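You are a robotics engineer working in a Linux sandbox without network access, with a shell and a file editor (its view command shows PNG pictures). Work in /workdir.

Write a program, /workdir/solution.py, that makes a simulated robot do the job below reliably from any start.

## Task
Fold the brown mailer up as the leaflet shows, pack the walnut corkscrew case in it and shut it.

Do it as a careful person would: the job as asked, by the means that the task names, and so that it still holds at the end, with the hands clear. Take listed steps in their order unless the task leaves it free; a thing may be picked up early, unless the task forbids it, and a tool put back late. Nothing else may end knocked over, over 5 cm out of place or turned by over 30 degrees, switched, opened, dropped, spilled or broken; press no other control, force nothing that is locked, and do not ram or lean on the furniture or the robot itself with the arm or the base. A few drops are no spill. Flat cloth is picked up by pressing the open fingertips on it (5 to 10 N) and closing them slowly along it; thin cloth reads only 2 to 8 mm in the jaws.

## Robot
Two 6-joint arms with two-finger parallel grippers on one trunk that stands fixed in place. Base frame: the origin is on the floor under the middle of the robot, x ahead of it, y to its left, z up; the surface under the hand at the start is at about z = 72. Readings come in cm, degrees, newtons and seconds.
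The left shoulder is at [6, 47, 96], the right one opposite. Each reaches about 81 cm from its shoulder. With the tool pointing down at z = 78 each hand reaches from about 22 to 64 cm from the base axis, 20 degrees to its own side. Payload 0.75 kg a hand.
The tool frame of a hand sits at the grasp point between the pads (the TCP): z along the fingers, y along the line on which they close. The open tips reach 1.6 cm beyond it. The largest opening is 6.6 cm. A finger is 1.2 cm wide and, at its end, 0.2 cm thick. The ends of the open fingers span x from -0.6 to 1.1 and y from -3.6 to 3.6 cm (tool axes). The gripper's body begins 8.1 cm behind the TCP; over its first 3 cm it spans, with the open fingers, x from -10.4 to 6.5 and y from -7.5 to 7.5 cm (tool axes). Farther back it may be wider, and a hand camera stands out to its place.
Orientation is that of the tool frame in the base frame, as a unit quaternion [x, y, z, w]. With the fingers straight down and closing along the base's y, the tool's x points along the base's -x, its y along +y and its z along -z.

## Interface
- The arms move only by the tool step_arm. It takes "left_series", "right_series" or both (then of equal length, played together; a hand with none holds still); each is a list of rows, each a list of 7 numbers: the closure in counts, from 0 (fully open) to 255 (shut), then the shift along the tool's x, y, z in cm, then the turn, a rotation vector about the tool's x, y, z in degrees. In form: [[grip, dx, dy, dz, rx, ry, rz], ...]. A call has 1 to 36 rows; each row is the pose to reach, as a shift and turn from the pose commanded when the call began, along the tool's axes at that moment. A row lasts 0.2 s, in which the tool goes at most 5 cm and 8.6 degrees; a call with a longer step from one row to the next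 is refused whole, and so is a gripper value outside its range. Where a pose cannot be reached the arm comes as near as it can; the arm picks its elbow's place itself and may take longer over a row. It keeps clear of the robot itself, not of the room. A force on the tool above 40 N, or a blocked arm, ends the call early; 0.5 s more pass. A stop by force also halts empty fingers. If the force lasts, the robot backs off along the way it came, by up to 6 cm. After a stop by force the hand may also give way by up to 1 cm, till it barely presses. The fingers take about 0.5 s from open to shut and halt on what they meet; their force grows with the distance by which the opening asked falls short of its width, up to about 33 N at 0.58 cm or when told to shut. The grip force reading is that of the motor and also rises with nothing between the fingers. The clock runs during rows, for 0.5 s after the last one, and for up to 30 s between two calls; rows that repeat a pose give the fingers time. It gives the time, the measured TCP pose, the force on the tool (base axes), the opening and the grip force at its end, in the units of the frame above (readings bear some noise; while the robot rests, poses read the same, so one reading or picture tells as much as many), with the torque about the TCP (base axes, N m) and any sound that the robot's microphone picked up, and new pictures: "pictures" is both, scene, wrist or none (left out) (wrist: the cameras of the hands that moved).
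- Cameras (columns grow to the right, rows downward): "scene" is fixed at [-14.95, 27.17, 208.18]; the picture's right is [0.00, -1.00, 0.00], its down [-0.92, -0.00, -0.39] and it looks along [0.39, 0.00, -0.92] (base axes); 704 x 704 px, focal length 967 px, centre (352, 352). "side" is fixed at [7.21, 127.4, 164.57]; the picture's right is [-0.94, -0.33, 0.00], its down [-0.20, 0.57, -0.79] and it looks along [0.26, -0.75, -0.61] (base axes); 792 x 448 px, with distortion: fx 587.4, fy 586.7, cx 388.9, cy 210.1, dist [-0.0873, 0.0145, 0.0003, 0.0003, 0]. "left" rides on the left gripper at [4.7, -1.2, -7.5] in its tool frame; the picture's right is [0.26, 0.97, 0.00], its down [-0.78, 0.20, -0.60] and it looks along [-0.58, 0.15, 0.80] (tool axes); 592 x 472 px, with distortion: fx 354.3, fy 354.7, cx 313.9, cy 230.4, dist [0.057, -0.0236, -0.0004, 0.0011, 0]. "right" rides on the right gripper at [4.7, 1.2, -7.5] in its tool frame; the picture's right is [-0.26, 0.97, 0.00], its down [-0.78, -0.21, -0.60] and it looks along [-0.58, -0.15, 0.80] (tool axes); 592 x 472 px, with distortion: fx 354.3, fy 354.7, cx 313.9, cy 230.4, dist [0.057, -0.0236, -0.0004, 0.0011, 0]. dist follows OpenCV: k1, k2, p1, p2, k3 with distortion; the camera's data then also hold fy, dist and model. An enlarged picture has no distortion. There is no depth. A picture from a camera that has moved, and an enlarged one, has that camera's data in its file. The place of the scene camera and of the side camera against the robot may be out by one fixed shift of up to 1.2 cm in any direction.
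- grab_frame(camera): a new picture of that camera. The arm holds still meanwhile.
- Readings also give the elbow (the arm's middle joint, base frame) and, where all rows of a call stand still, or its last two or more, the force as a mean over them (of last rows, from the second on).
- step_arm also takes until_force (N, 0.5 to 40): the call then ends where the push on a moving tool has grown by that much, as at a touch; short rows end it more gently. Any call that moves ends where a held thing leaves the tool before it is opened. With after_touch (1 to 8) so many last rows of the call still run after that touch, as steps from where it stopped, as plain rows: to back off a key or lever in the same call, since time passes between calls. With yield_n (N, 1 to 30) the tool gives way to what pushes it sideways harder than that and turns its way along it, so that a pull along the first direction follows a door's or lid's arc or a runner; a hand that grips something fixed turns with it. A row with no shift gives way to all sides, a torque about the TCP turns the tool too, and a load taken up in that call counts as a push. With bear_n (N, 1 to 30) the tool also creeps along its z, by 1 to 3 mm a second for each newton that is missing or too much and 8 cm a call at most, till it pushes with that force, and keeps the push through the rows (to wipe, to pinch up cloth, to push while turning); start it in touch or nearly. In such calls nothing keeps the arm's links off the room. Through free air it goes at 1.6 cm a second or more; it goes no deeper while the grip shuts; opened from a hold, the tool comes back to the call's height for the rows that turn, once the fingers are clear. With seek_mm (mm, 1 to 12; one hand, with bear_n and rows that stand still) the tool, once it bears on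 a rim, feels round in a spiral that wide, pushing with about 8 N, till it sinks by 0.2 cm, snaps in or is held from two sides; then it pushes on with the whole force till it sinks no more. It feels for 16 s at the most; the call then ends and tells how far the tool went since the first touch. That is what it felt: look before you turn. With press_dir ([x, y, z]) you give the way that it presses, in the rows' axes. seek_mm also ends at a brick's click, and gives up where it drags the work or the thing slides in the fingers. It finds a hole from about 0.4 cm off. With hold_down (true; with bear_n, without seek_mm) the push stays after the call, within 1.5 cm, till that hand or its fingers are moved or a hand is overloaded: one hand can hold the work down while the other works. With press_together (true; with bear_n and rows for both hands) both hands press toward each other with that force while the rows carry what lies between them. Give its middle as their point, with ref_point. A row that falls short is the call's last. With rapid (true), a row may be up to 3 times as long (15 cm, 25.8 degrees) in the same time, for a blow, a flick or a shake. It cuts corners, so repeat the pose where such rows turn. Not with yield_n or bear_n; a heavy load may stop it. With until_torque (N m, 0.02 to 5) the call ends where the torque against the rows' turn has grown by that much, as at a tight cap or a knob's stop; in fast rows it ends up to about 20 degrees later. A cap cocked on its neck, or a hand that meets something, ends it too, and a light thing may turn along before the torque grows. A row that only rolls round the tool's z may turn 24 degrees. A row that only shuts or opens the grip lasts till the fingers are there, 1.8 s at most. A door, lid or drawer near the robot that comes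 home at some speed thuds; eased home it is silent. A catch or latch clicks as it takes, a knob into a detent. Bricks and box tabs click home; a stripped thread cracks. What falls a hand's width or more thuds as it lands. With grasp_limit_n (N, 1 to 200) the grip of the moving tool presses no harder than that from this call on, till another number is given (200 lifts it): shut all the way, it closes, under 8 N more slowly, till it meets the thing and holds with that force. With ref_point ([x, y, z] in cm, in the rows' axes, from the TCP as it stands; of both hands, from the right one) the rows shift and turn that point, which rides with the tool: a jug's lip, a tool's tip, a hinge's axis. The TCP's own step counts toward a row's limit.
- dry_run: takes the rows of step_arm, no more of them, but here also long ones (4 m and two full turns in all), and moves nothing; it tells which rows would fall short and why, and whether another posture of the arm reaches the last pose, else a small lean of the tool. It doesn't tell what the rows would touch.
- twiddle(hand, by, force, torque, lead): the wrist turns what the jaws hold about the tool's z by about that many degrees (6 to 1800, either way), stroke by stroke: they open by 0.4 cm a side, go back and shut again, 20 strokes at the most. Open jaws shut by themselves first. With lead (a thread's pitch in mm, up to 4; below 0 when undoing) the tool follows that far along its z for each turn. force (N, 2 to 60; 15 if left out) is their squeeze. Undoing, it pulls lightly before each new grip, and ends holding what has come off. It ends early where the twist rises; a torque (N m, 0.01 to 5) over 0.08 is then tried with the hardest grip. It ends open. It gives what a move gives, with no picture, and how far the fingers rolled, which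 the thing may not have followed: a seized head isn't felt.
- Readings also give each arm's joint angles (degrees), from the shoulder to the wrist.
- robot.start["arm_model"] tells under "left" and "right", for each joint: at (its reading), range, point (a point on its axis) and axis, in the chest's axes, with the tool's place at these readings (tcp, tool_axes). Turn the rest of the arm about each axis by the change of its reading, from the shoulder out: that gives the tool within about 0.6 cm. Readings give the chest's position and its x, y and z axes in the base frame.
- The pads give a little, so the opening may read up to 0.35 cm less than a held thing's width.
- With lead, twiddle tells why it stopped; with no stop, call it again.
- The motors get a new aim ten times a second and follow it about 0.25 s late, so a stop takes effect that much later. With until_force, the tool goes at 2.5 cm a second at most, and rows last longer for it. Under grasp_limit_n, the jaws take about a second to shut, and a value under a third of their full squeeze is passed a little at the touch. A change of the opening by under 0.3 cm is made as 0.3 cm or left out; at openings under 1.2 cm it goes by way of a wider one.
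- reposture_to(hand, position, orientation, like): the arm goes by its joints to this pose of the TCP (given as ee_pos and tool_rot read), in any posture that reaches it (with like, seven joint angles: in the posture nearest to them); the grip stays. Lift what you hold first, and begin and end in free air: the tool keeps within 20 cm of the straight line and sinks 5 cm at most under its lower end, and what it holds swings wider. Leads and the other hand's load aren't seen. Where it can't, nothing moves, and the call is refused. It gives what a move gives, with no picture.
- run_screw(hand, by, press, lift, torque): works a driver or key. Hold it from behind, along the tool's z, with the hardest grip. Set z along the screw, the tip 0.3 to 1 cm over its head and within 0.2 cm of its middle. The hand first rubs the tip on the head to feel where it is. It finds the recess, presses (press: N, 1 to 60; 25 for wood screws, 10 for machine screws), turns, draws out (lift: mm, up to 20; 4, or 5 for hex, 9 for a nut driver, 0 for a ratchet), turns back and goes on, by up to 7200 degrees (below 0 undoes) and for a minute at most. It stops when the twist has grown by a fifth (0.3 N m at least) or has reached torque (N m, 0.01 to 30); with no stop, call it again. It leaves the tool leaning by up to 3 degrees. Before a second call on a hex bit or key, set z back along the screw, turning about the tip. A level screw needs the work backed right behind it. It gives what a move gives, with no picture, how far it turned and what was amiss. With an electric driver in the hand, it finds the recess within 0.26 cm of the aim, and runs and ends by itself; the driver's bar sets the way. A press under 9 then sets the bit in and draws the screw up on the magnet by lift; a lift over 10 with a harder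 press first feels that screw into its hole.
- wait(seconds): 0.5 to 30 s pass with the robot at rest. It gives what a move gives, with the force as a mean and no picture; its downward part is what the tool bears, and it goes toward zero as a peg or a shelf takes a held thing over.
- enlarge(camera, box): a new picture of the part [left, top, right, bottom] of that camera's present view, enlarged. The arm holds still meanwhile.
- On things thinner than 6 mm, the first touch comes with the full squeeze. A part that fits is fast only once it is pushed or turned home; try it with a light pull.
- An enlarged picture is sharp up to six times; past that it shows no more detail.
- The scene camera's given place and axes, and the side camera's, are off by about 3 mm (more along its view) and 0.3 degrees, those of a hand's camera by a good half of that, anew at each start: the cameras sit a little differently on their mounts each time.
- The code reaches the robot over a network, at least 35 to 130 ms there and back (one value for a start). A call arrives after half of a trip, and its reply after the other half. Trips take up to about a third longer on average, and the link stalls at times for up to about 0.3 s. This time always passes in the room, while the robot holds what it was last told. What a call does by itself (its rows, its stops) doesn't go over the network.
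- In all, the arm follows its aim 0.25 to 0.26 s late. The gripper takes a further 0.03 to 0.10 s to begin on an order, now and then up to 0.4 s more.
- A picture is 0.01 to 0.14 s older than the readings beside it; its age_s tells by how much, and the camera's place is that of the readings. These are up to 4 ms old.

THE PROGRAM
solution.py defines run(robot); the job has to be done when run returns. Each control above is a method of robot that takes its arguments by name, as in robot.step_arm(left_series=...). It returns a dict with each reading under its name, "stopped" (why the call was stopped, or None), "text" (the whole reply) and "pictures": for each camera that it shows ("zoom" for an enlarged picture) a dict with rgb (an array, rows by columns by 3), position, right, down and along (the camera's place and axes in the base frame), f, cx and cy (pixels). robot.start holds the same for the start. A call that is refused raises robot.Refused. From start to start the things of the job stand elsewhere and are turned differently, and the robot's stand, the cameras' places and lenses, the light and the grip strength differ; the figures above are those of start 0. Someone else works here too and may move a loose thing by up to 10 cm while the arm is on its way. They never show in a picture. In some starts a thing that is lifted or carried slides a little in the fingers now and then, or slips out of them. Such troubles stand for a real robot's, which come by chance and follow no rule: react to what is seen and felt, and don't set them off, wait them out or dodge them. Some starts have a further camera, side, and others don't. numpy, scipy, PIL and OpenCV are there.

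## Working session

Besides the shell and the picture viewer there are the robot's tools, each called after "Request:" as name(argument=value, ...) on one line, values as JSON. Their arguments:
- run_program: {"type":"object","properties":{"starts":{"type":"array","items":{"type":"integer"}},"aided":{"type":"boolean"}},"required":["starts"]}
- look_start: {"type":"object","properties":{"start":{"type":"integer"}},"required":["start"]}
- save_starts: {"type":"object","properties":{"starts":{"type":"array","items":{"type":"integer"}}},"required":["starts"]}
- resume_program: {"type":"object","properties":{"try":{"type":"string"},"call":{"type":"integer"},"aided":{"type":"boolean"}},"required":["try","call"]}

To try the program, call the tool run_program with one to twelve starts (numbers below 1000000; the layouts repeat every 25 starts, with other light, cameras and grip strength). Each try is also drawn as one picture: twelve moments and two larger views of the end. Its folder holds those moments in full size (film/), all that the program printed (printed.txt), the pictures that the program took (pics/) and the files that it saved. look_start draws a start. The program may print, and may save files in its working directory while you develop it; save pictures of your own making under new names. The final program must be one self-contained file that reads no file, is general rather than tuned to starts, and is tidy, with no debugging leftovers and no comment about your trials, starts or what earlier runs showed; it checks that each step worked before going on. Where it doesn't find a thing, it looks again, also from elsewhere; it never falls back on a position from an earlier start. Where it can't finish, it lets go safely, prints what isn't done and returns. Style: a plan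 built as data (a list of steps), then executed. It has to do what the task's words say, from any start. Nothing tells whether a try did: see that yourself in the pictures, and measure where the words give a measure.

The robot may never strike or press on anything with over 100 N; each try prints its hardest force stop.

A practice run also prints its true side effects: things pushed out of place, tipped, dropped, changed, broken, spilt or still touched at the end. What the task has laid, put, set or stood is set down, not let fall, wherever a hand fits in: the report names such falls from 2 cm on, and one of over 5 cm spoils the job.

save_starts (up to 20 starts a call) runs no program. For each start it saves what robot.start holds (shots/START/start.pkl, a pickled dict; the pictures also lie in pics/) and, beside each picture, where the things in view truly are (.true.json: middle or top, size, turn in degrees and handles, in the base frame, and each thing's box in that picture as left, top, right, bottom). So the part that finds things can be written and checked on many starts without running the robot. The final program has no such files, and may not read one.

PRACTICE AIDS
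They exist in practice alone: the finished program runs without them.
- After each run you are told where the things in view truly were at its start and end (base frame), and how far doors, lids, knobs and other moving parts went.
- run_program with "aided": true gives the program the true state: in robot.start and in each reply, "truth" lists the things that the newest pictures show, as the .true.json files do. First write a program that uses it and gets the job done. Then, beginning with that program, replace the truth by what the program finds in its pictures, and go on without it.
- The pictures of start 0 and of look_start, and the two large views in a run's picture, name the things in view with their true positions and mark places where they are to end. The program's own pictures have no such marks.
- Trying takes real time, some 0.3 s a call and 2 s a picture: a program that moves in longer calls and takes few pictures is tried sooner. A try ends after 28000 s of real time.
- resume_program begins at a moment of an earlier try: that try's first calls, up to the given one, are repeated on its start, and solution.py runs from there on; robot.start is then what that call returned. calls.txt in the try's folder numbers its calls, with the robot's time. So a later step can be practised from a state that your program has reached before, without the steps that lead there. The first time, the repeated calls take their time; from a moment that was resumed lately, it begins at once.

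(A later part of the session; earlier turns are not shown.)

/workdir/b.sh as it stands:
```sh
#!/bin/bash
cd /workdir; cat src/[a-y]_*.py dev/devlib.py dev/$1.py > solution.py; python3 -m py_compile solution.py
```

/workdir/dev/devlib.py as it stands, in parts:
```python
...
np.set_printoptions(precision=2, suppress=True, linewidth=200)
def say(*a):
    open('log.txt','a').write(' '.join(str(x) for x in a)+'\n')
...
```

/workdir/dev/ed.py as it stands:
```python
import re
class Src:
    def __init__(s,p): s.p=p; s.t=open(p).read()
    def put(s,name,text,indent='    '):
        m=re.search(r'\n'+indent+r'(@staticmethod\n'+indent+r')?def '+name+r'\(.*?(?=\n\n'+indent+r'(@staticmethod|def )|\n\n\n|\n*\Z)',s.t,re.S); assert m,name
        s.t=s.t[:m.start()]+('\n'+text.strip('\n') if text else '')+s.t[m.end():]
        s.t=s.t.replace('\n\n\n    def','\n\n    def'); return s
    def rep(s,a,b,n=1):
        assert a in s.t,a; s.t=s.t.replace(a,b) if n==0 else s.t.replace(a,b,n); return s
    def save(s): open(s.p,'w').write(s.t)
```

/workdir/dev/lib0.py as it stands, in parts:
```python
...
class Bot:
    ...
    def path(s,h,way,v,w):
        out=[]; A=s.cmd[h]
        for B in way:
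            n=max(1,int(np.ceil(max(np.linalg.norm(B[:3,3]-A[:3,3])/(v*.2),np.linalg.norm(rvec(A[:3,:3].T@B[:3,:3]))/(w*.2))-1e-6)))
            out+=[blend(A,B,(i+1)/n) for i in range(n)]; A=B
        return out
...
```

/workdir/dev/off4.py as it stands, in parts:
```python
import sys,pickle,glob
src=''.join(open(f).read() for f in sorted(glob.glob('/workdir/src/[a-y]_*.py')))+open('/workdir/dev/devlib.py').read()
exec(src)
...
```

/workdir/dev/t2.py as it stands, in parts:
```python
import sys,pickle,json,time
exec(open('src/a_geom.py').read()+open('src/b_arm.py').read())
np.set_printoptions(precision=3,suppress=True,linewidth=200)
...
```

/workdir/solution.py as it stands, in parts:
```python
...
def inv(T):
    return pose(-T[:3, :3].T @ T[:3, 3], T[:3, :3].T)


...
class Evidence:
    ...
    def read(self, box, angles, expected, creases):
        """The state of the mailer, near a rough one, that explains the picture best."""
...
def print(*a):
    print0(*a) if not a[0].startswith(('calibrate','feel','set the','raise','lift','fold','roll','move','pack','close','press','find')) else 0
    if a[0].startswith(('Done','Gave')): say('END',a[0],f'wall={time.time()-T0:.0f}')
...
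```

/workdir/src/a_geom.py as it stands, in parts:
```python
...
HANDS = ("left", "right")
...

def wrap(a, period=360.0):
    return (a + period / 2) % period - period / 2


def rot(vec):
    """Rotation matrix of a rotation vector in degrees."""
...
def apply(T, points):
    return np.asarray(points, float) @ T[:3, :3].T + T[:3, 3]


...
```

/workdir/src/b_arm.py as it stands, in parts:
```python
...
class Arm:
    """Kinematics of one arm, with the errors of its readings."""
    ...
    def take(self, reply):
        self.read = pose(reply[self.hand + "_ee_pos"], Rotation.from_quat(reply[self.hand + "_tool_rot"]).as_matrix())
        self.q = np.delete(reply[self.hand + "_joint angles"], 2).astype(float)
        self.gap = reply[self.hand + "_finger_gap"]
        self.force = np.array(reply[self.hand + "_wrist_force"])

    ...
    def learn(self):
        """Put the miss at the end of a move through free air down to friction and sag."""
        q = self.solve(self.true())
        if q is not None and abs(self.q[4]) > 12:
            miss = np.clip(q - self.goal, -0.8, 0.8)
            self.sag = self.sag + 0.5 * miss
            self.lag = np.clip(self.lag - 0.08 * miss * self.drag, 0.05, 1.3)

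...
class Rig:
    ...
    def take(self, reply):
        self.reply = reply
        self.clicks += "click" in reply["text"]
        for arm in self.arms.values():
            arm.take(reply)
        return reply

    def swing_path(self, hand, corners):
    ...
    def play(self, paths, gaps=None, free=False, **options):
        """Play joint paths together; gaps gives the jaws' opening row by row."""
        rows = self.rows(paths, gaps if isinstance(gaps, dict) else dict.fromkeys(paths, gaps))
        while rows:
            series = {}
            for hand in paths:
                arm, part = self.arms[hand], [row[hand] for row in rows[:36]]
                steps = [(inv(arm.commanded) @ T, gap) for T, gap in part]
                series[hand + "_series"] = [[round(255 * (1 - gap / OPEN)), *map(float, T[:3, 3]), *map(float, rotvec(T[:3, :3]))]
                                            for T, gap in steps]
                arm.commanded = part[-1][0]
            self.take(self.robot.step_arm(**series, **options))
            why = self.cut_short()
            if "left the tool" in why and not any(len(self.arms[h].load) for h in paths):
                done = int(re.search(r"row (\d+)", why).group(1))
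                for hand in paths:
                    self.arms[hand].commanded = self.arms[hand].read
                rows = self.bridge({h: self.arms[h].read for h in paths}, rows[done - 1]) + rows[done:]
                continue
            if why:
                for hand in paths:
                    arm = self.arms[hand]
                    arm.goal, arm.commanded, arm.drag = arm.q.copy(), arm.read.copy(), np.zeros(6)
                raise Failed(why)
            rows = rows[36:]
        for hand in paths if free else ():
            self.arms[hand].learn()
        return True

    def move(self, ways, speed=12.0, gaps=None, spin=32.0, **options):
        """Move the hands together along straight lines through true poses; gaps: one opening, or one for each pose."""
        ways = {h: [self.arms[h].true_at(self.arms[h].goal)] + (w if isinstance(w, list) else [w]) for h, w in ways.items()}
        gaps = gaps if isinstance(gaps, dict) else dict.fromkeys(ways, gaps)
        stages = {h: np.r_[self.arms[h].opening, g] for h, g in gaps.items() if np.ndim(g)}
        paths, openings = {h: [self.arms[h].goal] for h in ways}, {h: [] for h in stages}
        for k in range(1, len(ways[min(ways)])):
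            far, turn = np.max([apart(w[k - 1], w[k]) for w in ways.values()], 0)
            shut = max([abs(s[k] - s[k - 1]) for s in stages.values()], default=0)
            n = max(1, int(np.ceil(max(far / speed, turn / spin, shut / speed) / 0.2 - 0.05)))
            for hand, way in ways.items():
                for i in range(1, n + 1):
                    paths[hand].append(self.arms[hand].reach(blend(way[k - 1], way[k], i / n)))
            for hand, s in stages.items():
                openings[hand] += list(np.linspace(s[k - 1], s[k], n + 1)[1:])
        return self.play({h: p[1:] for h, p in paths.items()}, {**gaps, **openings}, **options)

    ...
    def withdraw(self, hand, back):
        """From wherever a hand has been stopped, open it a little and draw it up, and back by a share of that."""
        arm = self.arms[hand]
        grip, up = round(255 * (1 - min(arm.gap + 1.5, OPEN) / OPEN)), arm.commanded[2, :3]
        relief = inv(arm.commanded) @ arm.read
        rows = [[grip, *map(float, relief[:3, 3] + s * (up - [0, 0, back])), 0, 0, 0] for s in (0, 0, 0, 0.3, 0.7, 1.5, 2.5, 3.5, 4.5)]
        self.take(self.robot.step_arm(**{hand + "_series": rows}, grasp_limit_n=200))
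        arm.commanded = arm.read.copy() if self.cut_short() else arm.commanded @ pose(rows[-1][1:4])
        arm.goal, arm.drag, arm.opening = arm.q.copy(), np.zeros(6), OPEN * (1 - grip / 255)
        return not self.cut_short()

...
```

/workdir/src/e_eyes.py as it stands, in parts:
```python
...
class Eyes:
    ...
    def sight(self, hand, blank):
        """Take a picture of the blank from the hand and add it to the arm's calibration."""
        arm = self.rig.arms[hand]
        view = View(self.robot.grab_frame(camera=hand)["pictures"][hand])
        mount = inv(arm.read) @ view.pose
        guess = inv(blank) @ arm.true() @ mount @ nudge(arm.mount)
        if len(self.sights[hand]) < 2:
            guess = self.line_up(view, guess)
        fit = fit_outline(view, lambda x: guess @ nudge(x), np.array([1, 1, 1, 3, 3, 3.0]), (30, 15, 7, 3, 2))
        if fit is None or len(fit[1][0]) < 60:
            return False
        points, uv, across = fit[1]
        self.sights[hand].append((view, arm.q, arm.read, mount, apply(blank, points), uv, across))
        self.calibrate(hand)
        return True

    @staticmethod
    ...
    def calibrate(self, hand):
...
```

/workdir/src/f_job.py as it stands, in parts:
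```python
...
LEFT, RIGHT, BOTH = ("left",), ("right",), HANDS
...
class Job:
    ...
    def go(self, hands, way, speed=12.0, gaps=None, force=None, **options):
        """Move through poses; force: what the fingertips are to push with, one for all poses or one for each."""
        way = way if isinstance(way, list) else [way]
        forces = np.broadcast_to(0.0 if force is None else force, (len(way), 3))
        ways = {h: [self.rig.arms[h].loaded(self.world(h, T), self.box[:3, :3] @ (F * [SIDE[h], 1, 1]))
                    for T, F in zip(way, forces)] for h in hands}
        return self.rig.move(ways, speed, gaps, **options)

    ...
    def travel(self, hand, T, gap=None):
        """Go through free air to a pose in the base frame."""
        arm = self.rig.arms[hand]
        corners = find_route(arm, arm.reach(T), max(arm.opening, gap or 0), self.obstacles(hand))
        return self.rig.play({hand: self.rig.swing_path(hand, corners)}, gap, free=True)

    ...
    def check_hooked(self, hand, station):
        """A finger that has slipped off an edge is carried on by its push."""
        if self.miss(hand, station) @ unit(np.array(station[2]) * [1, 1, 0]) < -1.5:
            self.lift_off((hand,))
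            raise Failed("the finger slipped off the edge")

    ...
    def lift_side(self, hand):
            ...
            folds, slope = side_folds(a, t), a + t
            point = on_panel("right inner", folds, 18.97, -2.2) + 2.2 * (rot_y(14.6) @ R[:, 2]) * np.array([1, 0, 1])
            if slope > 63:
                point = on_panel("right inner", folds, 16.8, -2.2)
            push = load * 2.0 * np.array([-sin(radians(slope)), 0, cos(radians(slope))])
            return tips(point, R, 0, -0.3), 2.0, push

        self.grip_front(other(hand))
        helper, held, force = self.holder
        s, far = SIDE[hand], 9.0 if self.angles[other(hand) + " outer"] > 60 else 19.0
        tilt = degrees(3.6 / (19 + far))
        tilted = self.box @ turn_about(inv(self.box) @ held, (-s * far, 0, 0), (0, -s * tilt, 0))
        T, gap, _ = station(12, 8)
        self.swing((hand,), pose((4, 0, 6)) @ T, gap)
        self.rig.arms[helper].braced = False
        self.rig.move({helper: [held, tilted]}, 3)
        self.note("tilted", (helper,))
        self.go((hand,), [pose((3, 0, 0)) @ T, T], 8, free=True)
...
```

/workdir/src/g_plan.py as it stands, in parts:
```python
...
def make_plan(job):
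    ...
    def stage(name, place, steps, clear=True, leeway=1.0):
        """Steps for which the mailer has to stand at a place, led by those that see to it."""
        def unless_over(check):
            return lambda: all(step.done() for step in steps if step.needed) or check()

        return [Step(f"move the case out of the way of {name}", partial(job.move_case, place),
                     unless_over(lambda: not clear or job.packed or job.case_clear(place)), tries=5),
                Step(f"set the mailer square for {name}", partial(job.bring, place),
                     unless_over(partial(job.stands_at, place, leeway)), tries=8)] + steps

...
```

```bash
cd /workdir && python3 - <<'E'
import sys; sys.path.insert(0,'dev')
from ed import Src
s=Src('src/b_arm.py')
s.rep("""        relief = inv(arm.commanded) @ arm.read
        rows = [[grip, *map(float, relief[:3, 3] + s * (up - [0, 0, back])), 0, 0, 0] for s in (0, 0, 0, 0.3, 0.7, 1.5, 2.5, 3.5, 4.5)]
""","""        relief = (inv(arm.commanded) @ arm.read)[:3, 3]
        shifts = [*np.linspace(0, relief, 5)[1:], *(relief + s * (up - [0, 0, back]) for s in (0, 0.3, 0.7, 1.5, 2.5, 3.5, 4.5))]
        rows = [[grip, *map(float, shift), 0, 0, 0] for shift in shifts]
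""")
s.rep("""From wherever a hand has been stopped, open it a little and draw it up, and back by a share of that.""",
      """From wherever a hand has stopped, ease its push, open it a little and draw it up, and back by a share of that.""")
s.save()
s=Src('src/f_job.py')
s.rep("* [1, 1, 0]) < -1.5:","* [1, 1, 0]) < -2.3:")
s.save()
s=Src('src/g_plan.py')
s.rep("leeway)), tries=8)]","leeway)), tries=14)]")
s.save()
E
cat > final.py <<'E'
"""Builds solution.py from src/, without the logging hooks."""
import glob, re
text = "".join(open(f).read().rstrip("\n") + "\n\n\n" for f in sorted(glob.glob("/workdir/src/[a-y]_*.py")))
text = re.sub(r"\n    def note\(self.*?\n        pass\n", "", text, flags=re.S)
text = re.sub(r"^ *self\.note\(.*\n", "", text, flags=re.M)
text = re.sub(r"\n{4,}", "\n\n\n", text).rstrip("\n") + "\n"
open("/workdir/solution.py", "w").write(text)
E
python3 final.py && python3 -m py_compile solution.py && wc solution.py && grep -n "note\b" solution.py; python3 -m pyflakes solution.py 2>&1 | head; awk 'length>132' solution.py | wc -l; awk '{print length}' solution.py | sort -n | tail -5; head -5 solution.py; cat f.sh
```

```text
 1909 12734 99233 solution.py
1228:        """Take note of where the case has been seen, if it has."""
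python3.13: No module named pyflakes
11
138
139
140
142
147
import re
from collections import Counter, namedtuple
from contextlib import suppress
from functools import partial
from itertools import product
#!/bin/bash
cd /workdir; ./b.sh none; a=("$@"); n=$(( (${#a[@]}+1)/2 )); python3 dev/fake2.py ${a[@]:0:$n} > /tmp/f1.txt 2>&1 & python3 dev/fake2.py ${a[@]:$n} > /tmp/f2.txt 2>&1; wait
cat /tmp/f1.txt /tmp/f2.txt | grep -v "^ *\^\|^ *~\|left \[\]\|Traceback" | cut -c1-150 | tr '\n' '|' | sed 's/|start/\nstart/g; s/  */ /g'; echo
```

```bash
cd /workdir && python3 - <<'E'
import ast,re,collections
t=open('solution.py').read(); tree=ast.parse(t)
names=collections.Counter(re.findall(r'[A-Za-z_][A-Za-z_0-9]*',t))
for n in ast.walk(tree):
    if isinstance(n,(ast.FunctionDef,ast.ClassDef)) and names[n.name]<2: print('unused def',n.name)
    if isinstance(n,(ast.Import,ast.ImportFrom)):
        for a in n.names:
            if names[a.asname or a.name]<2: print('unused import',a.name)
    if isinstance(n,ast.FunctionDef):
        seg=ast.get_source_segment(t,n); c=collections.Counter(re.findall(r'[A-Za-z_][A-Za-z_0-9]*',seg))
        for a in n.args.args+n.args.kwonlyargs:
            if c[a.arg]<2 and a.arg!='self': print('unused arg',n.name,a.arg)
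        for m in ast.walk(n):
            if isinstance(m,ast.Name) and isinstance(m.ctx,ast.Store) and c[m.id]<2 and m.id!='_': print('unused var',n.name,m.id)
    if isinstance(n,ast.Attribute) and isinstance(n.ctx,ast.Store):
        if len(re.findall(r'\.'+n.attr+r'\b',t))<2: print('unused attr',n.attr)
for n in tree.body:
    if isinstance(n,ast.Assign):
        for m in ast.walk(n.targets[0]):
            if isinstance(m,ast.Name) and names[m.id]<2: print('unused const',m.id)
E
grep -n "#" solution.py | cut -c1-170 | head -70; grep -n "\.force\b\|return True\|BOTH\|LEFT\b" solution.py
```

```text
unused def wrap
unused var lift_side force
unused attr force
unused const WALL
unused const LEFT
unused const BOTH
17:OPEN = 6.6      # largest opening of the jaws
18:TIP = np.array([0.25, 0, 1.6])      # the middle of the fingers' ends, in the tool's frame
28:# ---------------------------------------------------------------- geometry
100:# ---------------------------------------------------------------- the arms
102:STIFFNESS = 100 * np.array([70, 300, 260, 20, 40, 15])      # of the joints, in N cm for each radian
108:    load = np.zeros((0, 3))     # points of what the hand carries, in the tool's frame
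121:        self.offset = np.zeros(6)       # true joint angles less the readings
122:        self.shift = np.zeros(3)        # true place of the shoulder less the nominal one
123:        self.mount = np.zeros(6)        # error of the hand camera's mount
126:        self.goal = self.q.copy()       # readings that the last move aimed at
127:        self.drag = np.zeros(6)         # the way that each joint last moved
128:        self.lag = np.array([0.11, 0.65, 0.43, 0.16, 0.23, 0.16])   # degrees by which friction holds each joint back
129:        self.sag = np.array([0, 0.03, -0.04, 0, 0.08, 0])           # degrees by which each rests off its command
130:        self.opening = OPEN             # the opening last asked for
131:        self.braced = False             # while the hand holds the work down, its joints are not led anew
220:    clicks = 0      # how many have been heard
345:# ---------------------------------------------------------------- the mailer
346:# Its frame: X to the right, Y towards the lid, z up from the table, the origin under the middle of the base.
348:CARD = 0.3      # thickness of the board
349:WALL = 4.8      # height of the walls over their creases
412:# ---------------------------------------------------------------- ways through free air
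498:# ---------------------------------------------------------------- pictures
500:BROWN, RED = 0.19, 0.58     # by how much the board, and the band round the case, are warmer in tone than the table, at least
658:# ---------------------------------------------------------------- following the mailer as it is folded
661:CREASES = NAMES[1:]      # each is named after the panel that it carries
663:         "outer": (0, 92, 2), "top": (0, 104, 3), "inner": (0, 110, 3), "wing": (-8, 125, 3)}     # least, most, step of a search
708:BAND = 2.5      # half the length of the red band round the case
738:        self.view, self.scale = view, view.f[0] / np.linalg.norm(near - view.pose[:3, 3])     # pixels a centimetre
861:        beside = [polished(box @ pose((x, 0, 0)), angles) for x in (0, -0.8, 0.8)]     # a double wall's two edges look alike
929:# ---------------------------------------------------------------- looking and calibrating
936:        self.camera = View(rig.robot.start["pictures"]["scene"]).pose       # corrected once the blank is measured
1078:# ---------------------------------------------------------------- folding
1079:# Poses are written for the right hand in the mailer's frame; the left hand takes their mirror images.
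1082:DEEPEST = 152   # degrees to which a crease can be folded
1137:        self.box = self.case = None     # poses of the mailer and of the case, while that is outside it
1138:        self.grasp = None               # the tool's pose in the frame of the case that it holds
1139:        self.packed = False             # whether the case has been seen in the mailer
1140:        self.seen = dict.fromkeys(CREASES, 0.0)     # the creases' angles at the last look
1141:        self.angles = dict(self.seen)               # and as the step since should have left them
1142:        self.edge = None                # y of the table's right edge
1143:        self.holder = None              # the hand that holds the mailer, with its pose and push
1144:        self.surveyed = {}              # where the blank lay when each arm was calibrated
1145:        self.nudged = False             # whether the back wall has been set upright since it was last strained
1146:        self.pressed = False            # whether the lid has been pressed home since it was last closed
1147:        self.slack = 1.0                # share of the usual tolerance for the mailer's place
1148:        self.felt = set()               # the hands that have felt the blank's height
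1283:            pushes = press * (1 - 0.45 * outward) * (0.5 * steps - [0, 0, 1])      # going outward, the joints' friction adds to it
1308:        poses = [blend(self.box, goal, s) for s in np.linspace(0, 1.04, 9)]      # the fingers slip a little
1767:        give = np.clip(50 - rest, 2, 21)    # degrees by which the lid yields to the push on the tuck
1772:        trim = np.zeros(3)      # the tuck holds the lid by its spring, so it must not be folded too far
1826:# ---------------------------------------------------------------- the plan
137:        self.force = np.array(reply[self.hand + "_wrist_force"])
296:        return True
1016:        return True
1081:LEFT, RIGHT, BOTH = ("left",), ("right",), HANDS
```

```bash
cd /workdir && python3 - <<'E'
import sys; sys.path.insert(0,'dev')
from ed import Src
s=Src('src/a_geom.py')
s.rep('''def wrap(a, period=360.0):
    return (a + period / 2) % period - period / 2


''','').save()
s=Src('src/c_model.py'); s.rep("WALL = 4.8      # height of the walls over their creases\n","").save()
s=Src('src/b_arm.py')
s.rep('''        self.force = np.array(reply[self.hand + "_wrist_force"])\n''','')
s.rep('''            self.arms[hand].learn()
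        return True
''','''            self.arms[hand].learn()
''')
s.rep("        return self.play(","        self.play(",0)
s.rep('''            arm.take(reply)
        return reply
''','''            arm.take(reply)
''')
s.save()
s=Src('src/f_job.py')
s.rep('LEFT, RIGHT, BOTH = ("left",), ("right",), HANDS','RIGHT = ("right",)')
s.rep("helper, held, force = self.holder\n        s, far","helper, held, _ = self.holder\n        s, far")
s.rep("        return self.rig.move(","        self.rig.move(",0).rep("        return self.rig.play(","        self.rig.play(",0)
s.save()
s=Src('src/e_eyes.py')
s.rep('''        if fit is None or len(fit[1][0]) < 60:
            return False
        points, uv, across = fit[1]
        self.sights[hand].append((view, arm.q, arm.read, mount, apply(blank, points), uv, across))
        self.calibrate(hand)
        return True
''','''        if fit and len(fit[1][0]) >= 60:
            points, uv, across = fit[1]
            self.sights[hand].append((view, arm.q, arm.read, mount, apply(blank, points), uv, across))
            self.calibrate(hand)
''').save()
s=Src('dev/devlib.py')
s.rep("def say(*a):","""def wrap(a, period=360.0): return (a + period / 2) % period - period / 2
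LEFT,BOTH=('left',),HANDS
_take=Arm.take
def _take2(s,reply): _take(s,reply); s.force=np.array(reply[s.hand+'_wrist_force'])
Arm.take=_take2
def say(*a):""").save()
E
grep -n "= self.rig.take\|= self.take\|self.go(.*) *:\|if self.go\|if self.rig.move\|if self.travel\|if not self.travel\|= self.rig.move" src/*.py
for r in runs/0[6-9]*_start*; do [ -f $r/log.txt ] && awk -v r=$r '/^# /{s=$0} /FAIL|left the tool|slid|thud/{ if (s ~ /case/) print r": "substr(s,1,50)" :: "substr($0,1,120)}' $r/log.txt; done | cut -c1-230 | tail -20
```

```text
src/f_job.py:572:        ground, shoulder = self.taken_ground(place), self.rig.arms["right"].shoulder
runs/060_start9: # move the case out of the way of the front and ba ::    FAIL <run_path>.Failed: the jaws did not close on the case
runs/074_start14: # move the case out of the way of the front wall   ::    FAIL <run_path>.Failed: the jaws did not close on the case
runs/075_start9: # move the case out of the way of the front wall   ::       TXT stopped in row 2 (right hand): the held thing left the tool; the commanded pose is now the measured one
runs/075_start9: # move the case out of the way of the front wall   ::    FAIL <run_path>.Failed: stopped in row 2 (right hand): the held thing left the tool; the commanded pose is now the me
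runs/077_start49: # move the case out of the way of the front wall   ::     => LOOK FAILED the flat mailer is not in sight
runs/077_start49: # move the case out of the way of the front wall   ::     => LOOK FAILED the flat mailer is not in sight
runs/077_start49: # move the case out of the way of the front wall   ::     => LOOK FAILED the flat mailer is not in sight
runs/077_start49: # move the case out of the way of the front wall   ::    FAIL <run_path>.Failed: the flat mailer is not in sight
runs/083_start49: # move the case out of the way of the front wall   ::    FAIL <run_path>.Failed: the case is no longer where it was seen
runs/086_start105: # pack the case  t=770 call=349 wall=1312 ::    FAIL <run_path>.Failed: the case is no longer where it was seen
runs/086_start112: # pack the case  t=816 call=363 wall=1366 ::    FAIL <run_path>.Failed: the jaws did not close on the case
runs/086_start114: # move the case out of the way of the front wall   ::    FAIL <run_path>.Failed: the case is no longer where it was seen
```

```bash
cd /workdir && time ./f.sh 0 9 | cut -c1-400; python3 final.py && python3 -m py_compile solution.py && cp solution.py final_A.py && cp -r src src_bak_A && wc solution.py
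```

```text
start 0 [53. -7.] 40 -17.75| 146s raise the front wall q5=10.8 free=0.7 dq=20| 612s raise the left outer wall free=0.6| 652s roll in the left inner wall free=0.6| 694s set the mailer square for the lid free=0.6| left None 909s cpu 19
start 9 [ 44. -14.] -29 -21.75| 186s raise the front wall q5=10.7 free=0.7 dq=20| 653s raise the left outer wall free=0.6| 692s roll in the left inner wall free=0.6| 734s set the mailer square for the lid free=0.6| left None 949s cpu 22|
 1899 12684 98883 solution.py
real	0m23.388s
user	0m41.158s
sys	0m0.256s
```

Request:
run_program(starts=[149,154,155,156,159,160,162,164,165,167,169,172])

```text
start 149: the program ran to its end; ended at 1078 s after 454 calls; force stops 0; side effects: none; picture: runs/094_start149/film.png
truly, at the start (base frame, cm): brown mailer middle [31.6, 12.9, 72.1], turned -105.0 degrees; walnut corkscrew case middle [58.9, -4.7, 73.4], turned 19.0 degrees; brown mailer inside top [32.0, 12.8, 72.3], turned -105.0 degrees; brown mailer left back ear middle [41.6, 21.3, 72.1], turned to 0.0 degrees (shut 90.0, open 0.0); brown mailer left wall top middle [35.3, 26.4, 72.1], turned to -0.0 degrees (shut 90.0, open 0.0); brown mailer left outer wall middle [34.6, 23.8, 72.1], turned to -0.0 degrees (shut 90.0, open 0.0); brown mailer left inner wall middle [36.0, 28.9, 72.1], turned to 0.0 degrees (shut 90.0, open 0.0); brown mailer left lid wing middle [48.6, 18.0, 72.1], turned to 0.0 degrees (shut 90.0, open 0.0); brown mailer back wall middle [38.9, 10.9, 72.1], turned to -0.0 degrees (shut 90.0, open 0.0); brown mailer left front ear middle [27.3, 25.2, 72.1], turned to -0.0 degrees (shut 90.0, open 0.0); brown mailer lid middle [46.1, 9.0, 72.1], turned to -0.0 degrees (shut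 90.0, open 0.0); brown mailer front wall middle [24.4, 14.9, 72.1], turned to 0.0 degrees (shut 90.0, open 0.0); brown mailer tuck flap middle [52.8, 7.1, 72.1], turned to 0.0 degrees (shut 90.0, open 0.0); mailer leaflet middle [65.5, 42.2, 85.3], turned -96.0 degrees; brown mailer right back ear middle [36.0, 0.6, 72.1], turned to 0.0 degrees (shut 90.0, open 0.0); brown mailer right lid wing middle [43.7, -0.1, 72.1], turned to 0.0 degrees (shut 90.0, open 0.0)
truly, at the end (base frame, cm): brown mailer middle [40.4, 1.9, 72.1], turned -91.0 degrees; walnut corkscrew case middle [40.8, 1.4, 73.7], turned 89.0 degrees; brown mailer inside top [40.8, 1.9, 72.3], turned -91.0 degrees; grooved oak batten middle [43.0, 59.0, 81.1], turned -90.0 degrees; brown mailer left wall top middle [40.5, 10.4, 77.0], turned to 81.0 degrees (shut 90.0, open 0.0); brown mailer left front ear middle [37.6, 10.4, 74.4], turned to 89.4 degrees (shut 90.0, open 0.0); brown mailer right wall top middle [40.3, -6.7, 77.0], turned to 81.1 degrees (shut 90.0, open 0.0); brown mailer left outer wall middle [40.5, 10.7, 74.6], turned to 89.5 degrees (shut 90.0, open 0.0); brown mailer left inner wall middle [40.5, 10.0, 74.7], turned to 98.0 degrees (shut 90.0, open 0.0); brown mailer left lid wing middle [40.5, 9.3, 75.0], turned to 97.8 degrees (shut 90.0, open 0.0); grooved oak batten middle [50.0, 59.0, 81.1], turned -90.0 degrees; brown mailer right front ear middle [37.3, -6.6, 74.4], turned to 89.4 degrees (shut 90.0, open 0.0); brown mailer left back ear middle [43.4, 10.3, 74.4], turned to 89.4 degrees (shut 90.0, open 0.0); brown mailer right outer wall middle [40.3, -7.0, 74.6], turned to 89.5 degrees (shut 90.0, open 0.0); brown mailer right inner wall middle [40.3, -6.3, 74.7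], turned to 97.9 degrees (shut 90.0, open 0.0); brown mailer right lid wing middle [40.3, -5.6, 75.0], turned to 97.8 degrees (shut 90.0, open 0.0)
truly, parts that move: brown mailer left back ear turns from 90 (shut) to 0 (open) degrees: 0 at the start, -32.6 to 158.4 on the way, 89.4 at the end; brown mailer left wall top turns from 90 (shut) to 0 (open) degrees: -0 at the start, -0 to 98.9 on the way, 81 at the end; brown mailer left outer wall turns from 90 (shut) to 0 (open) degrees: -0 at the start, -0 to 90.7 on the way, 89.5 at the end; brown mailer left inner wall turns from 90 (shut) to 0 (open) degrees: 0 at the start, 0 to 110 on the way, 98 at the end; brown mailer left lid wing turns from 90 (shut) to 0 (open) degrees: 0 at the start, -0.1 to 172 on the way, 97.8 at the end; brown mailer back wall turns from 90 (shut) to 0 (open) degrees: -0 at the start, -0 to 149.5 on the way, 91.2 at the end; brown mailer left front ear turns from 90 (shut) to 0 (open) degrees: -0 at the start, -26 to 159.7 on the way, 89.4 at the end; brown mailer lid turns from 90 (shut) to 0 (open) degrees: -0 at the start, -8.8 to 91.5 on the way, 91.5 at the end
calibrate the left arm
calibrate the right arm
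move the case out of the way of the front wall
set the mailer square for the front wall
calibrate the left arm at the place of work
calibrate the right arm at the place of work
feel the table with the left hand
feel the table with the right hand
raise the front wall
set the mailer square for the back wall
lift the lid
raise the back wall
set the mailer square for the first ear
fold in the left back ear
set the mailer square for the ears and side walls
fold in the left front ear
fold in the right back ear
fold in the right front ear
set the back wall upright
raise the right outer wall
roll in the right inner wall
raise the left outer wall
set the mailer square for the ears and side walls
roll in the left inner wall
pack the case
set the mailer square for the lid
fold the right wing
fold the left wing
fold the tuck flap
set the mailer square for the lid
close the lid
press the lid home
Done: the case is in the mailer and the mailer is shut.

start 154: the program ran to its end; ended at 1089 s after 431 calls; force stops 1, the hardest at 40 N; side effects: none; picture: runs/094_start154/film.png
truly, at the start (base frame, cm): brown mailer middle [29.2, 2.7, 72.1], turned -59.0 degrees; walnut corkscrew case middle [46.6, -16.3, 73.4], turned 52.0 degrees; brown mailer inside top [29.5, 2.9, 72.3], turned -59.0 degrees; brown mailer left back ear middle [30.1, 15.7, 72.1], turned to 0.0 degrees (shut 90.0, open 0.0); brown mailer left lid wing middle [37.3, 18.5, 72.1], turned to 0.0 degrees (shut 90.0, open 0.0); brown mailer back wall middle [35.7, 6.6, 72.1], turned to -0.0 degrees (shut 90.0, open 0.0); brown mailer left outer wall middle [23.4, 12.4, 72.1], turned to -0.0 degrees (shut 90.0, open 0.0); brown mailer lid middle [42.0, 10.4, 72.1], turned to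 -0.0 degrees (shut 90.0, open 0.0); brown mailer left wall top middle [22.0, 14.7, 72.1], turned to -0.0 degrees (shut 90.0, open 0.0); brown mailer left inner wall middle [20.7, 17.0, 72.1], turned to 0.0 degrees (shut 90.0, open 0.0); brown mailer right front ear middle [28.3, -10.3, 72.1], turned to -0.0 degrees (shut 90.0, open 0.0); brown mailer tuck flap middle [48.1, 14.0, 72.1], turned to 0.0 degrees (shut 90.0, open 0.0); brown mailer right inner wall middle [37.7, -11.6, 72.1], turned to 0.0 degrees (shut 90.0, open 0.0); brown mailer right wall top middle [36.3, -9.3, 72.1], turned to 0.0 degrees (shut 90.0, open 0.0); brown mailer left front ear middle [17.3, 8.1, 72.1], turned to -0.0 degrees (shut 90.0, open 0.0); brown mailer right outer wall middle [34.9, -6.9, 72.1], turned to -0.0 degrees (shut 90.0, open 0.0)
truly, at the end (base frame, cm): brown mailer middle [39.4, 1.2, 72.1], turned -88.0 degrees; walnut corkscrew case middle [39.7, 1.3, 73.7], turned 91.0 degrees; brown mailer inside top [39.8, 1.2, 72.3], turned -88.0 degrees; grooved oak batten middle [38.0, 54.0, 81.1], turned -90.0 degrees; grooved oak batten middle [45.0, 54.0, 81.1], turned -90.0 degrees; brown mailer left wall top middle [39.0, 9.7, 77.0], turned to 81.0 degrees (shut 90.0, open 0.0); brown mailer left front ear middle [36.1, 9.6, 74.4], turned to 89.6 degrees (shut 90.0, open 0.0); brown mailer left outer wall middle [39.0, 10.1, 74.6], turned to 89.5 degrees (shut 90.0, open 0.0); brown mailer left inner wall middle [39.1, 9.4, 74.7], turned to 98.0 degrees (shut 90.0, open 0.0); oval beech biscuit middle [28.7, 56.6, 73.7], turned -90.0 degrees; brown mailer left lid wing middle [39.1, 8.7, 75.0], turned to 98.3 degrees (shut 90.0, open 0.0); oval beech biscuit middle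 [24.3, 56.6, 73.7], turned -90.0 degrees; oval beech biscuit middle [33.1, 56.6, 73.7], turned -90.0 degrees; brown mailer right wall top middle [39.8, -7.3, 77.0], turned to 80.3 degrees (shut 90.0, open 0.0); brown mailer left back ear middle [41.9, 9.9, 74.4], turned to 89.4 degrees (shut 90.0, open 0.0); oval beech biscuit middle [19.9, 56.6, 73.7], turned -90.0 degrees
truly, parts that move: brown mailer left back ear turns from 90 (shut) to 0 (open) degrees: 0 at the start, -34.9 to 157.9 on the way, 89.4 at the end; brown mailer left lid wing turns from 90 (shut) to 0 (open) degrees: 0 at the start, -0.7 to 172 on the way, 98.3 at the end; brown mailer back wall turns from 90 (shut) to 0 (open) degrees: -0 at the start, -0 to 150.2 on the way, 91.2 at the end; brown mailer left outer wall turns from 90 (shut) to 0 (open) degrees: -0 at the start, -0.1 to 90.7 on the way, 89.5 at the end; brown mailer lid turns from 90 (shut) to 0 (open) degrees: -0 at the start, -9.9 to 91.5 on the way, 91.5 at the end; brown mailer left wall top turns from 90 (shut) to 0 (open) degrees: -0 at the start, -0 to 98.9 on the way, 81 at the end; brown mailer left inner wall turns from 90 (shut) to 0 (open) degrees: 0 at the start, 0 to 109.5 on the way, 98 at the end; brown mailer right front ear turns from 90 (shut) to 0 (open) degrees: -0 at the start, -35.3 to 171.6 on the way, 89.4 at the end
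calibrate the left arm
calibrate the right arm
move the case out of the way of the front wall
set the mailer square for the front wall
set the mailer square for the front wall
feel the table with the left hand
feel the table with the right hand
raise the front wall
    stopped: stopped in row 9 (right hand): the force on the tool passed its limit at 40 N (the readings are from after the stop); the commanded pose is now the measured one
raise the front wall
set the mailer square for the back wall
lift the lid
raise the back wall
set the mailer square for the first ear
fold in the left back ear
set the mailer square for the ears and side walls
fold in the left front ear
fold in the right back ear
fold in the right front ear
set the back wall upright
raise the right outer wall
roll in the right inner wall
raise the left outer wall
roll in the left inner wall
pack the case
find the case
set the mailer square for the lid
fold the right wing
fold the left wing
fold the tuck flap
close the lid
press the lid home
Done: the case is in the mailer and the mailer is shut.

start 155: the program ran to its end; ended at 1091 s after 460 calls; force stops 1, the hardest at 40 N; side effects: none; picture: runs/094_start155/film.png
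truly, at the start (base frame, cm): brown mailer middle [26.6, 11.9, 72.1], turned -83.0 degrees; walnut corkscrew case middle [42.8, -10.9, 73.4], turned 38.0 degrees; brown mailer inside top [27.0, 11.9, 72.3], turned -83.0 degrees; brown mailer left lid wing middle [40.3, 23.1, 72.1], turned to 0.0 degrees (shut 90.0, open 0.0); brown mailer left back ear middle [32.6, 23.4, 72.1], turned to 0.0 degrees (shut 90.0, open 0.0); brown mailer lid middle [41.4, 13.7, 72.1], turned to -0.0 degrees (shut 90.0, open 0.0); brown mailer tuck flap middle [48.4, 14.6, 72.1], turned to 0.0 degrees (shut 90.0, open 0.0); brown mailer back wall middle [34.1, 12.8, 72.1], turned to -0.0 degrees (shut 90.0, open 0.0); brown mailer left outer wall middle [25.2, 23.0, 72.1], turned to -0.0 degrees (shut 90.0, open 0.0); brown mailer left wall top middle [24.8, 25.7, 72.1], turned to -0.0 degrees (shut 90.0, open 0.0); brown mailer left inner wall middle [24.5, 28.4, 72.1], turned to 0.0 degrees (shut 90.0, open 0.0); brown mailer right lid wing middle [42.7, 4.4, 72.1], turned to 0.0 degrees (shut 90.0, open 0.0); mailer leaflet middle [64.2, 45.6, 85.3], turned -93.0 degrees; brown mailer right back ear middle [35.3, 2.2, 72.1], turned to 0.0 degrees (shut 90.0, open 0.0); brown mailer left front ear middle [17.9, 21.5, 72.1], turned to -0.0 degrees (shut 90.0, open 0.0); brown mailer front wall middle [19.1, 10.9, 72.1], turned to 0.0 degrees (shut 90.0, open 0.0)
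truly, at the end (base frame, cm): brown mailer middle [38.7, 0.9, 72.1], turned -89.0 degrees; walnut corkscrew case middle [39.1, 0.8, 73.7], turned 91.0 degrees; brown mailer inside top [39.1, 0.9, 72.3], turned -89.0 degrees; brown mailer left wall top middle [38.5, 9.4, 77.0], turned to 79.9 degrees (shut 90.0, open 0.0); grooved oak batten middle [43.0, 59.0, 81.1], turned -90.0 degrees; brown mailer left front ear middle [35.6, 9.3, 74.4], turned to 89.4 degrees (shut 90.0, open 0.0); brown mailer right wall top middle [38.9, -7.6, 77.0], turned to 80.1 degrees (shut 90.0, open 0.0); brown mailer left outer wall middle [38.5, 9.7, 74.6], turned to 89.5 degrees (shut 90.0, open 0.0); brown mailer left inner wall middle [38.5, 9.0, 74.7], turned to 99.1 degrees (shut 90.0, open 0.0); brown mailer left lid wing middle [38.6, 8.4, 75.0], turned to 97.5 degrees (shut 90.0, open 0.0); brown mailer right front ear middle [35.9, -7.7, 74.4], turned to 89.4 degrees (shut 90.0, open 0.0); brown mailer left back ear middle [41.4, 9.5, 74.4], turned to 89.4 degrees (shut 90.0, open 0.0); brown mailer right outer wall middle [38.9, -8.0, 74.6], turned to 89.5 degrees (shut 90.0, open 0.0); brown mailer right inner wall middle [38.9, -7.3, 74.7], turned to 98.9 degrees (shut 90.0, open 0.0); brown mailer right lid wing middle [38.9, -6.6, 75.0], turned to 96.8 degrees (shut 90.0, open 0.0); grooved oak batten middle [50.0, 59.0, 81.1], turned -90.0 degrees
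truly, parts that move: brown mailer left lid wing turns from 90 (shut) to 0 (open) degrees: 0 at the start, -0.3 to 172 on the way, 97.5 at the end; brown mailer left back ear turns from 90 (shut) to 0 (open) degrees: 0 at the start, -31.3 to 155.2 on the way, 89.4 at the end; brown mailer lid turns from 90 (shut) to 0 (open) degrees: -0 at the start, -6.5 to 91.5 on the way, 91.5 at the end; brown mailer tuck flap turns from 90 (shut) to 0 (open) degrees: 0 at the start, -2.1 to 124.3 on the way, 88 at the end; brown mailer back wall turns from 90 (shut) to 0 (open) degrees: -0 at the start, -0 to 149.2 on the way, 91.2 at the end; brown mailer left outer wall turns from 90 (shut) to 0 (open) degrees: -0 at the start, -0.1 to 90.7 on the way, 89.5 at the end; brown mailer left wall top turns from 90 (shut) to 0 (open) degrees: -0 at the start, -0 to 99 on the way, 79.9 at the end; brown mailer left inner wall turns from 90 (shut) to 0 (open) degrees: 0 at the start, 0 to 110.2 on the way, 99.1 at the end
calibrate the left arm
calibrate the right arm
move the case out of the way of the front wall
set the mailer square for the front wall
calibrate the left arm at the place of work
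calibrate the right arm at the place of work
feel the table with the left hand
feel the table with the right hand
raise the front wall
    stopped: stopped in row 9 (right hand): the force on the tool passed its limit at 40 N (the readings are from after the stop); the commanded pose is now the measured one
set the mailer square for the front wall
raise the front wall
set the mailer square for the back wall
lift the lid
raise the back wall
set the mailer square for the first ear
fold in the left back ear
set the mailer square for the ears and side walls
fold in the left front ear
fold in the right back ear
fold in the right front ear
set the back wall upright
raise the right outer wall
roll in the right inner wall
raise the left outer wall
roll in the left inner wall
pack the case
set the mailer square for the lid
fold the right wing
fold the left wing
fold the tuck flap
close the lid
press the lid home
Done: the case is in the mailer and the mailer is shut.

start 156: the program ran to its end; ended at 1066 s after 446 calls; force stops 0; side effects: none; picture: runs/094_start156/film.png
truly, at the start (base frame, cm): brown mailer middle [36.1, 21.1, 72.1], turned -90.0 degrees; walnut corkscrew case middle [56.8, -0.1, 73.4], turned -151.0 degrees; brown mailer inside top [36.5, 21.1, 72.3], turned -90.0 degrees; brown mailer left inner wall middle [36.0, 37.8, 72.1], turned to 0.0 degrees (shut 90.0, open 0.0); brown mailer left wall top middle [36.0, 35.1, 72.1], turned to -0.0 degrees (shut 90.0, open 0.0); brown mailer left outer wall middle [36.0, 32.4, 72.1], turned to -0.0 degrees (shut 90.0, open 0.0); brown mailer left front ear middle [28.6, 31.8, 72.1], turned to -0.0 degrees (shut 90.0, open 0.0); brown mailer left back ear middle [43.5, 31.9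, 72.1], turned to 0.0 degrees (shut 90.0, open 0.0); brown mailer left lid wing middle [51.1, 30.6, 72.1], turned to 0.0 degrees (shut 90.0, open 0.0); brown mailer front wall middle [28.6, 21.1, 72.1], turned to 0.0 degrees (shut 90.0, open 0.0); brown mailer back wall middle [43.7, 21.2, 72.1], turned to -0.0 degrees (shut 90.0, open 0.0); grooved oak batten middle [48.0, 69.0, 81.1], turned -90.0 degrees; brown mailer right inner wall middle [36.3, 4.5, 72.1], turned to 0.0 degrees (shut 90.0, open 0.0); brown mailer right wall top middle [36.2, 7.1, 72.1], turned to 0.0 degrees (shut 90.0, open 0.0); brown mailer right front ear middle [28.8, 10.4, 72.1], turned to -0.0 degrees (shut 90.0, open 0.0); brown mailer right outer wall middle [36.2, 9.9, 72.1], turned to -0.0 degrees (shut 90.0, open 0.0)
truly, at the end (base frame, cm): brown mailer middle [39.6, 1.4, 72.1], turned -86.0 degrees; walnut corkscrew case middle [40.2, 1.3, 73.7], turned -91.0 degrees; brown mailer inside top [40.0, 1.5, 72.3], turned -86.0 degrees; brown mailer left wall top middle [39.0, 9.9, 77.0], turned to 80.9 degrees (shut 90.0, open 0.0); brown mailer left front ear middle [36.0, 9.7, 74.4], turned to 89.4 degrees (shut 90.0, open 0.0); brown mailer left outer wall middle [39.0, 10.3, 74.6], turned to 89.5 degrees (shut 90.0, open 0.0); brown mailer left inner wall middle [39.0, 9.6, 74.7], turned to 98.1 degrees (shut 90.0, open 0.0); brown mailer left lid wing middle [39.1, 8.9, 75.0], turned to 97.6 degrees (shut 90.0, open 0.0); brown mailer right wall top middle [40.1, -7.1, 77.0], turned to 82.5 degrees (shut 90.0, open 0.0); brown mailer left back ear middle [41.9, 10.1, 74.4], turned to 89.4 degrees (shut 90.0, open 0.0); brown mailer right front ear middle [37.2, -7.3, 74.4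], turned to 89.4 degrees (shut 90.0, open 0.0); brown mailer right outer wall middle [40.1, -7.4, 74.6], turned to 89.4 degrees (shut 90.0, open 0.0); brown mailer right inner wall middle [40.1, -6.7, 74.7], turned to 96.6 degrees (shut 90.0, open 0.0); brown mailer right lid wing middle [40.1, -6.0, 75.0], turned to 98.1 degrees (shut 90.0, open 0.0); brown mailer lid middle [39.6, 1.4, 76.7], turned to 91.5 degrees (shut 90.0, open 0.0); brown mailer front wall middle [34.4, 1.1, 74.5], turned to 89.3 degrees (shut 90.0, open 0.0)
truly, parts that move: brown mailer left inner wall turns from 90 (shut) to 0 (open) degrees: 0 at the start, 0 to 109.7 on the way, 98.1 at the end; brown mailer left wall top turns from 90 (shut) to 0 (open) degrees: -0 at the start, -0 to 98.5 on the way, 80.9 at the end; brown mailer left outer wall turns from 90 (shut) to 0 (open) degrees: -0 at the start, -0 to 90.7 on the way, 89.5 at the end; brown mailer left front ear turns from 90 (shut) to 0 (open) degrees: -0 at the start, -30.5 to 160.3 on the way, 89.4 at the end; brown mailer left back ear turns from 90 (shut) to 0 (open) degrees: 0 at the start, -33.8 to 158.4 on the way, 89.4 at the end; brown mailer left lid wing turns from 90 (shut) to 0 (open) degrees: 0 at the start, -0.6 to 172 on the way, 97.6 at the end; brown mailer front wall turns from 90 (shut) to 0 (open) degrees: 0 at the start, 0 to 147.3 on the way, 89.3 at the end; brown mailer back wall turns from 90 (shut) to 0 (open) degrees: -0 at the start, -0 to 149.9 on the way, 91.2 at the end
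calibrate the left arm
calibrate the right arm
move the case out of the way of the front wall
move the case out of the way of the front wall
set the mailer square for the front wall
calibrate the left arm at the place of work
calibrate the right arm at the place of work
feel the table with the left hand
feel the table with the right hand
raise the front wall
set the mailer square for the back wall
lift the lid
raise the back wall
set the mailer square for the first ear
fold in the left back ear
set the mailer square for the ears and side walls
fold in the left front ear
fold in the right back ear
fold in the right front ear
set the back wall upright
raise the right outer wall
roll in the right inner wall
raise the left outer wall
set the mailer square for the ears and side walls
roll in the left inner wall
pack the case
set the mailer square for the lid
fold the right wing
fold the left wing
fold the tuck flap
close the lid
press the lid home
Done: the case is in the mailer and the mailer is shut.

start 159: the program ran to its end; ended at 1107 s after 452 calls; force stops 1, the hardest at 40 N; side effects: none; picture: runs/094_start159/film.png
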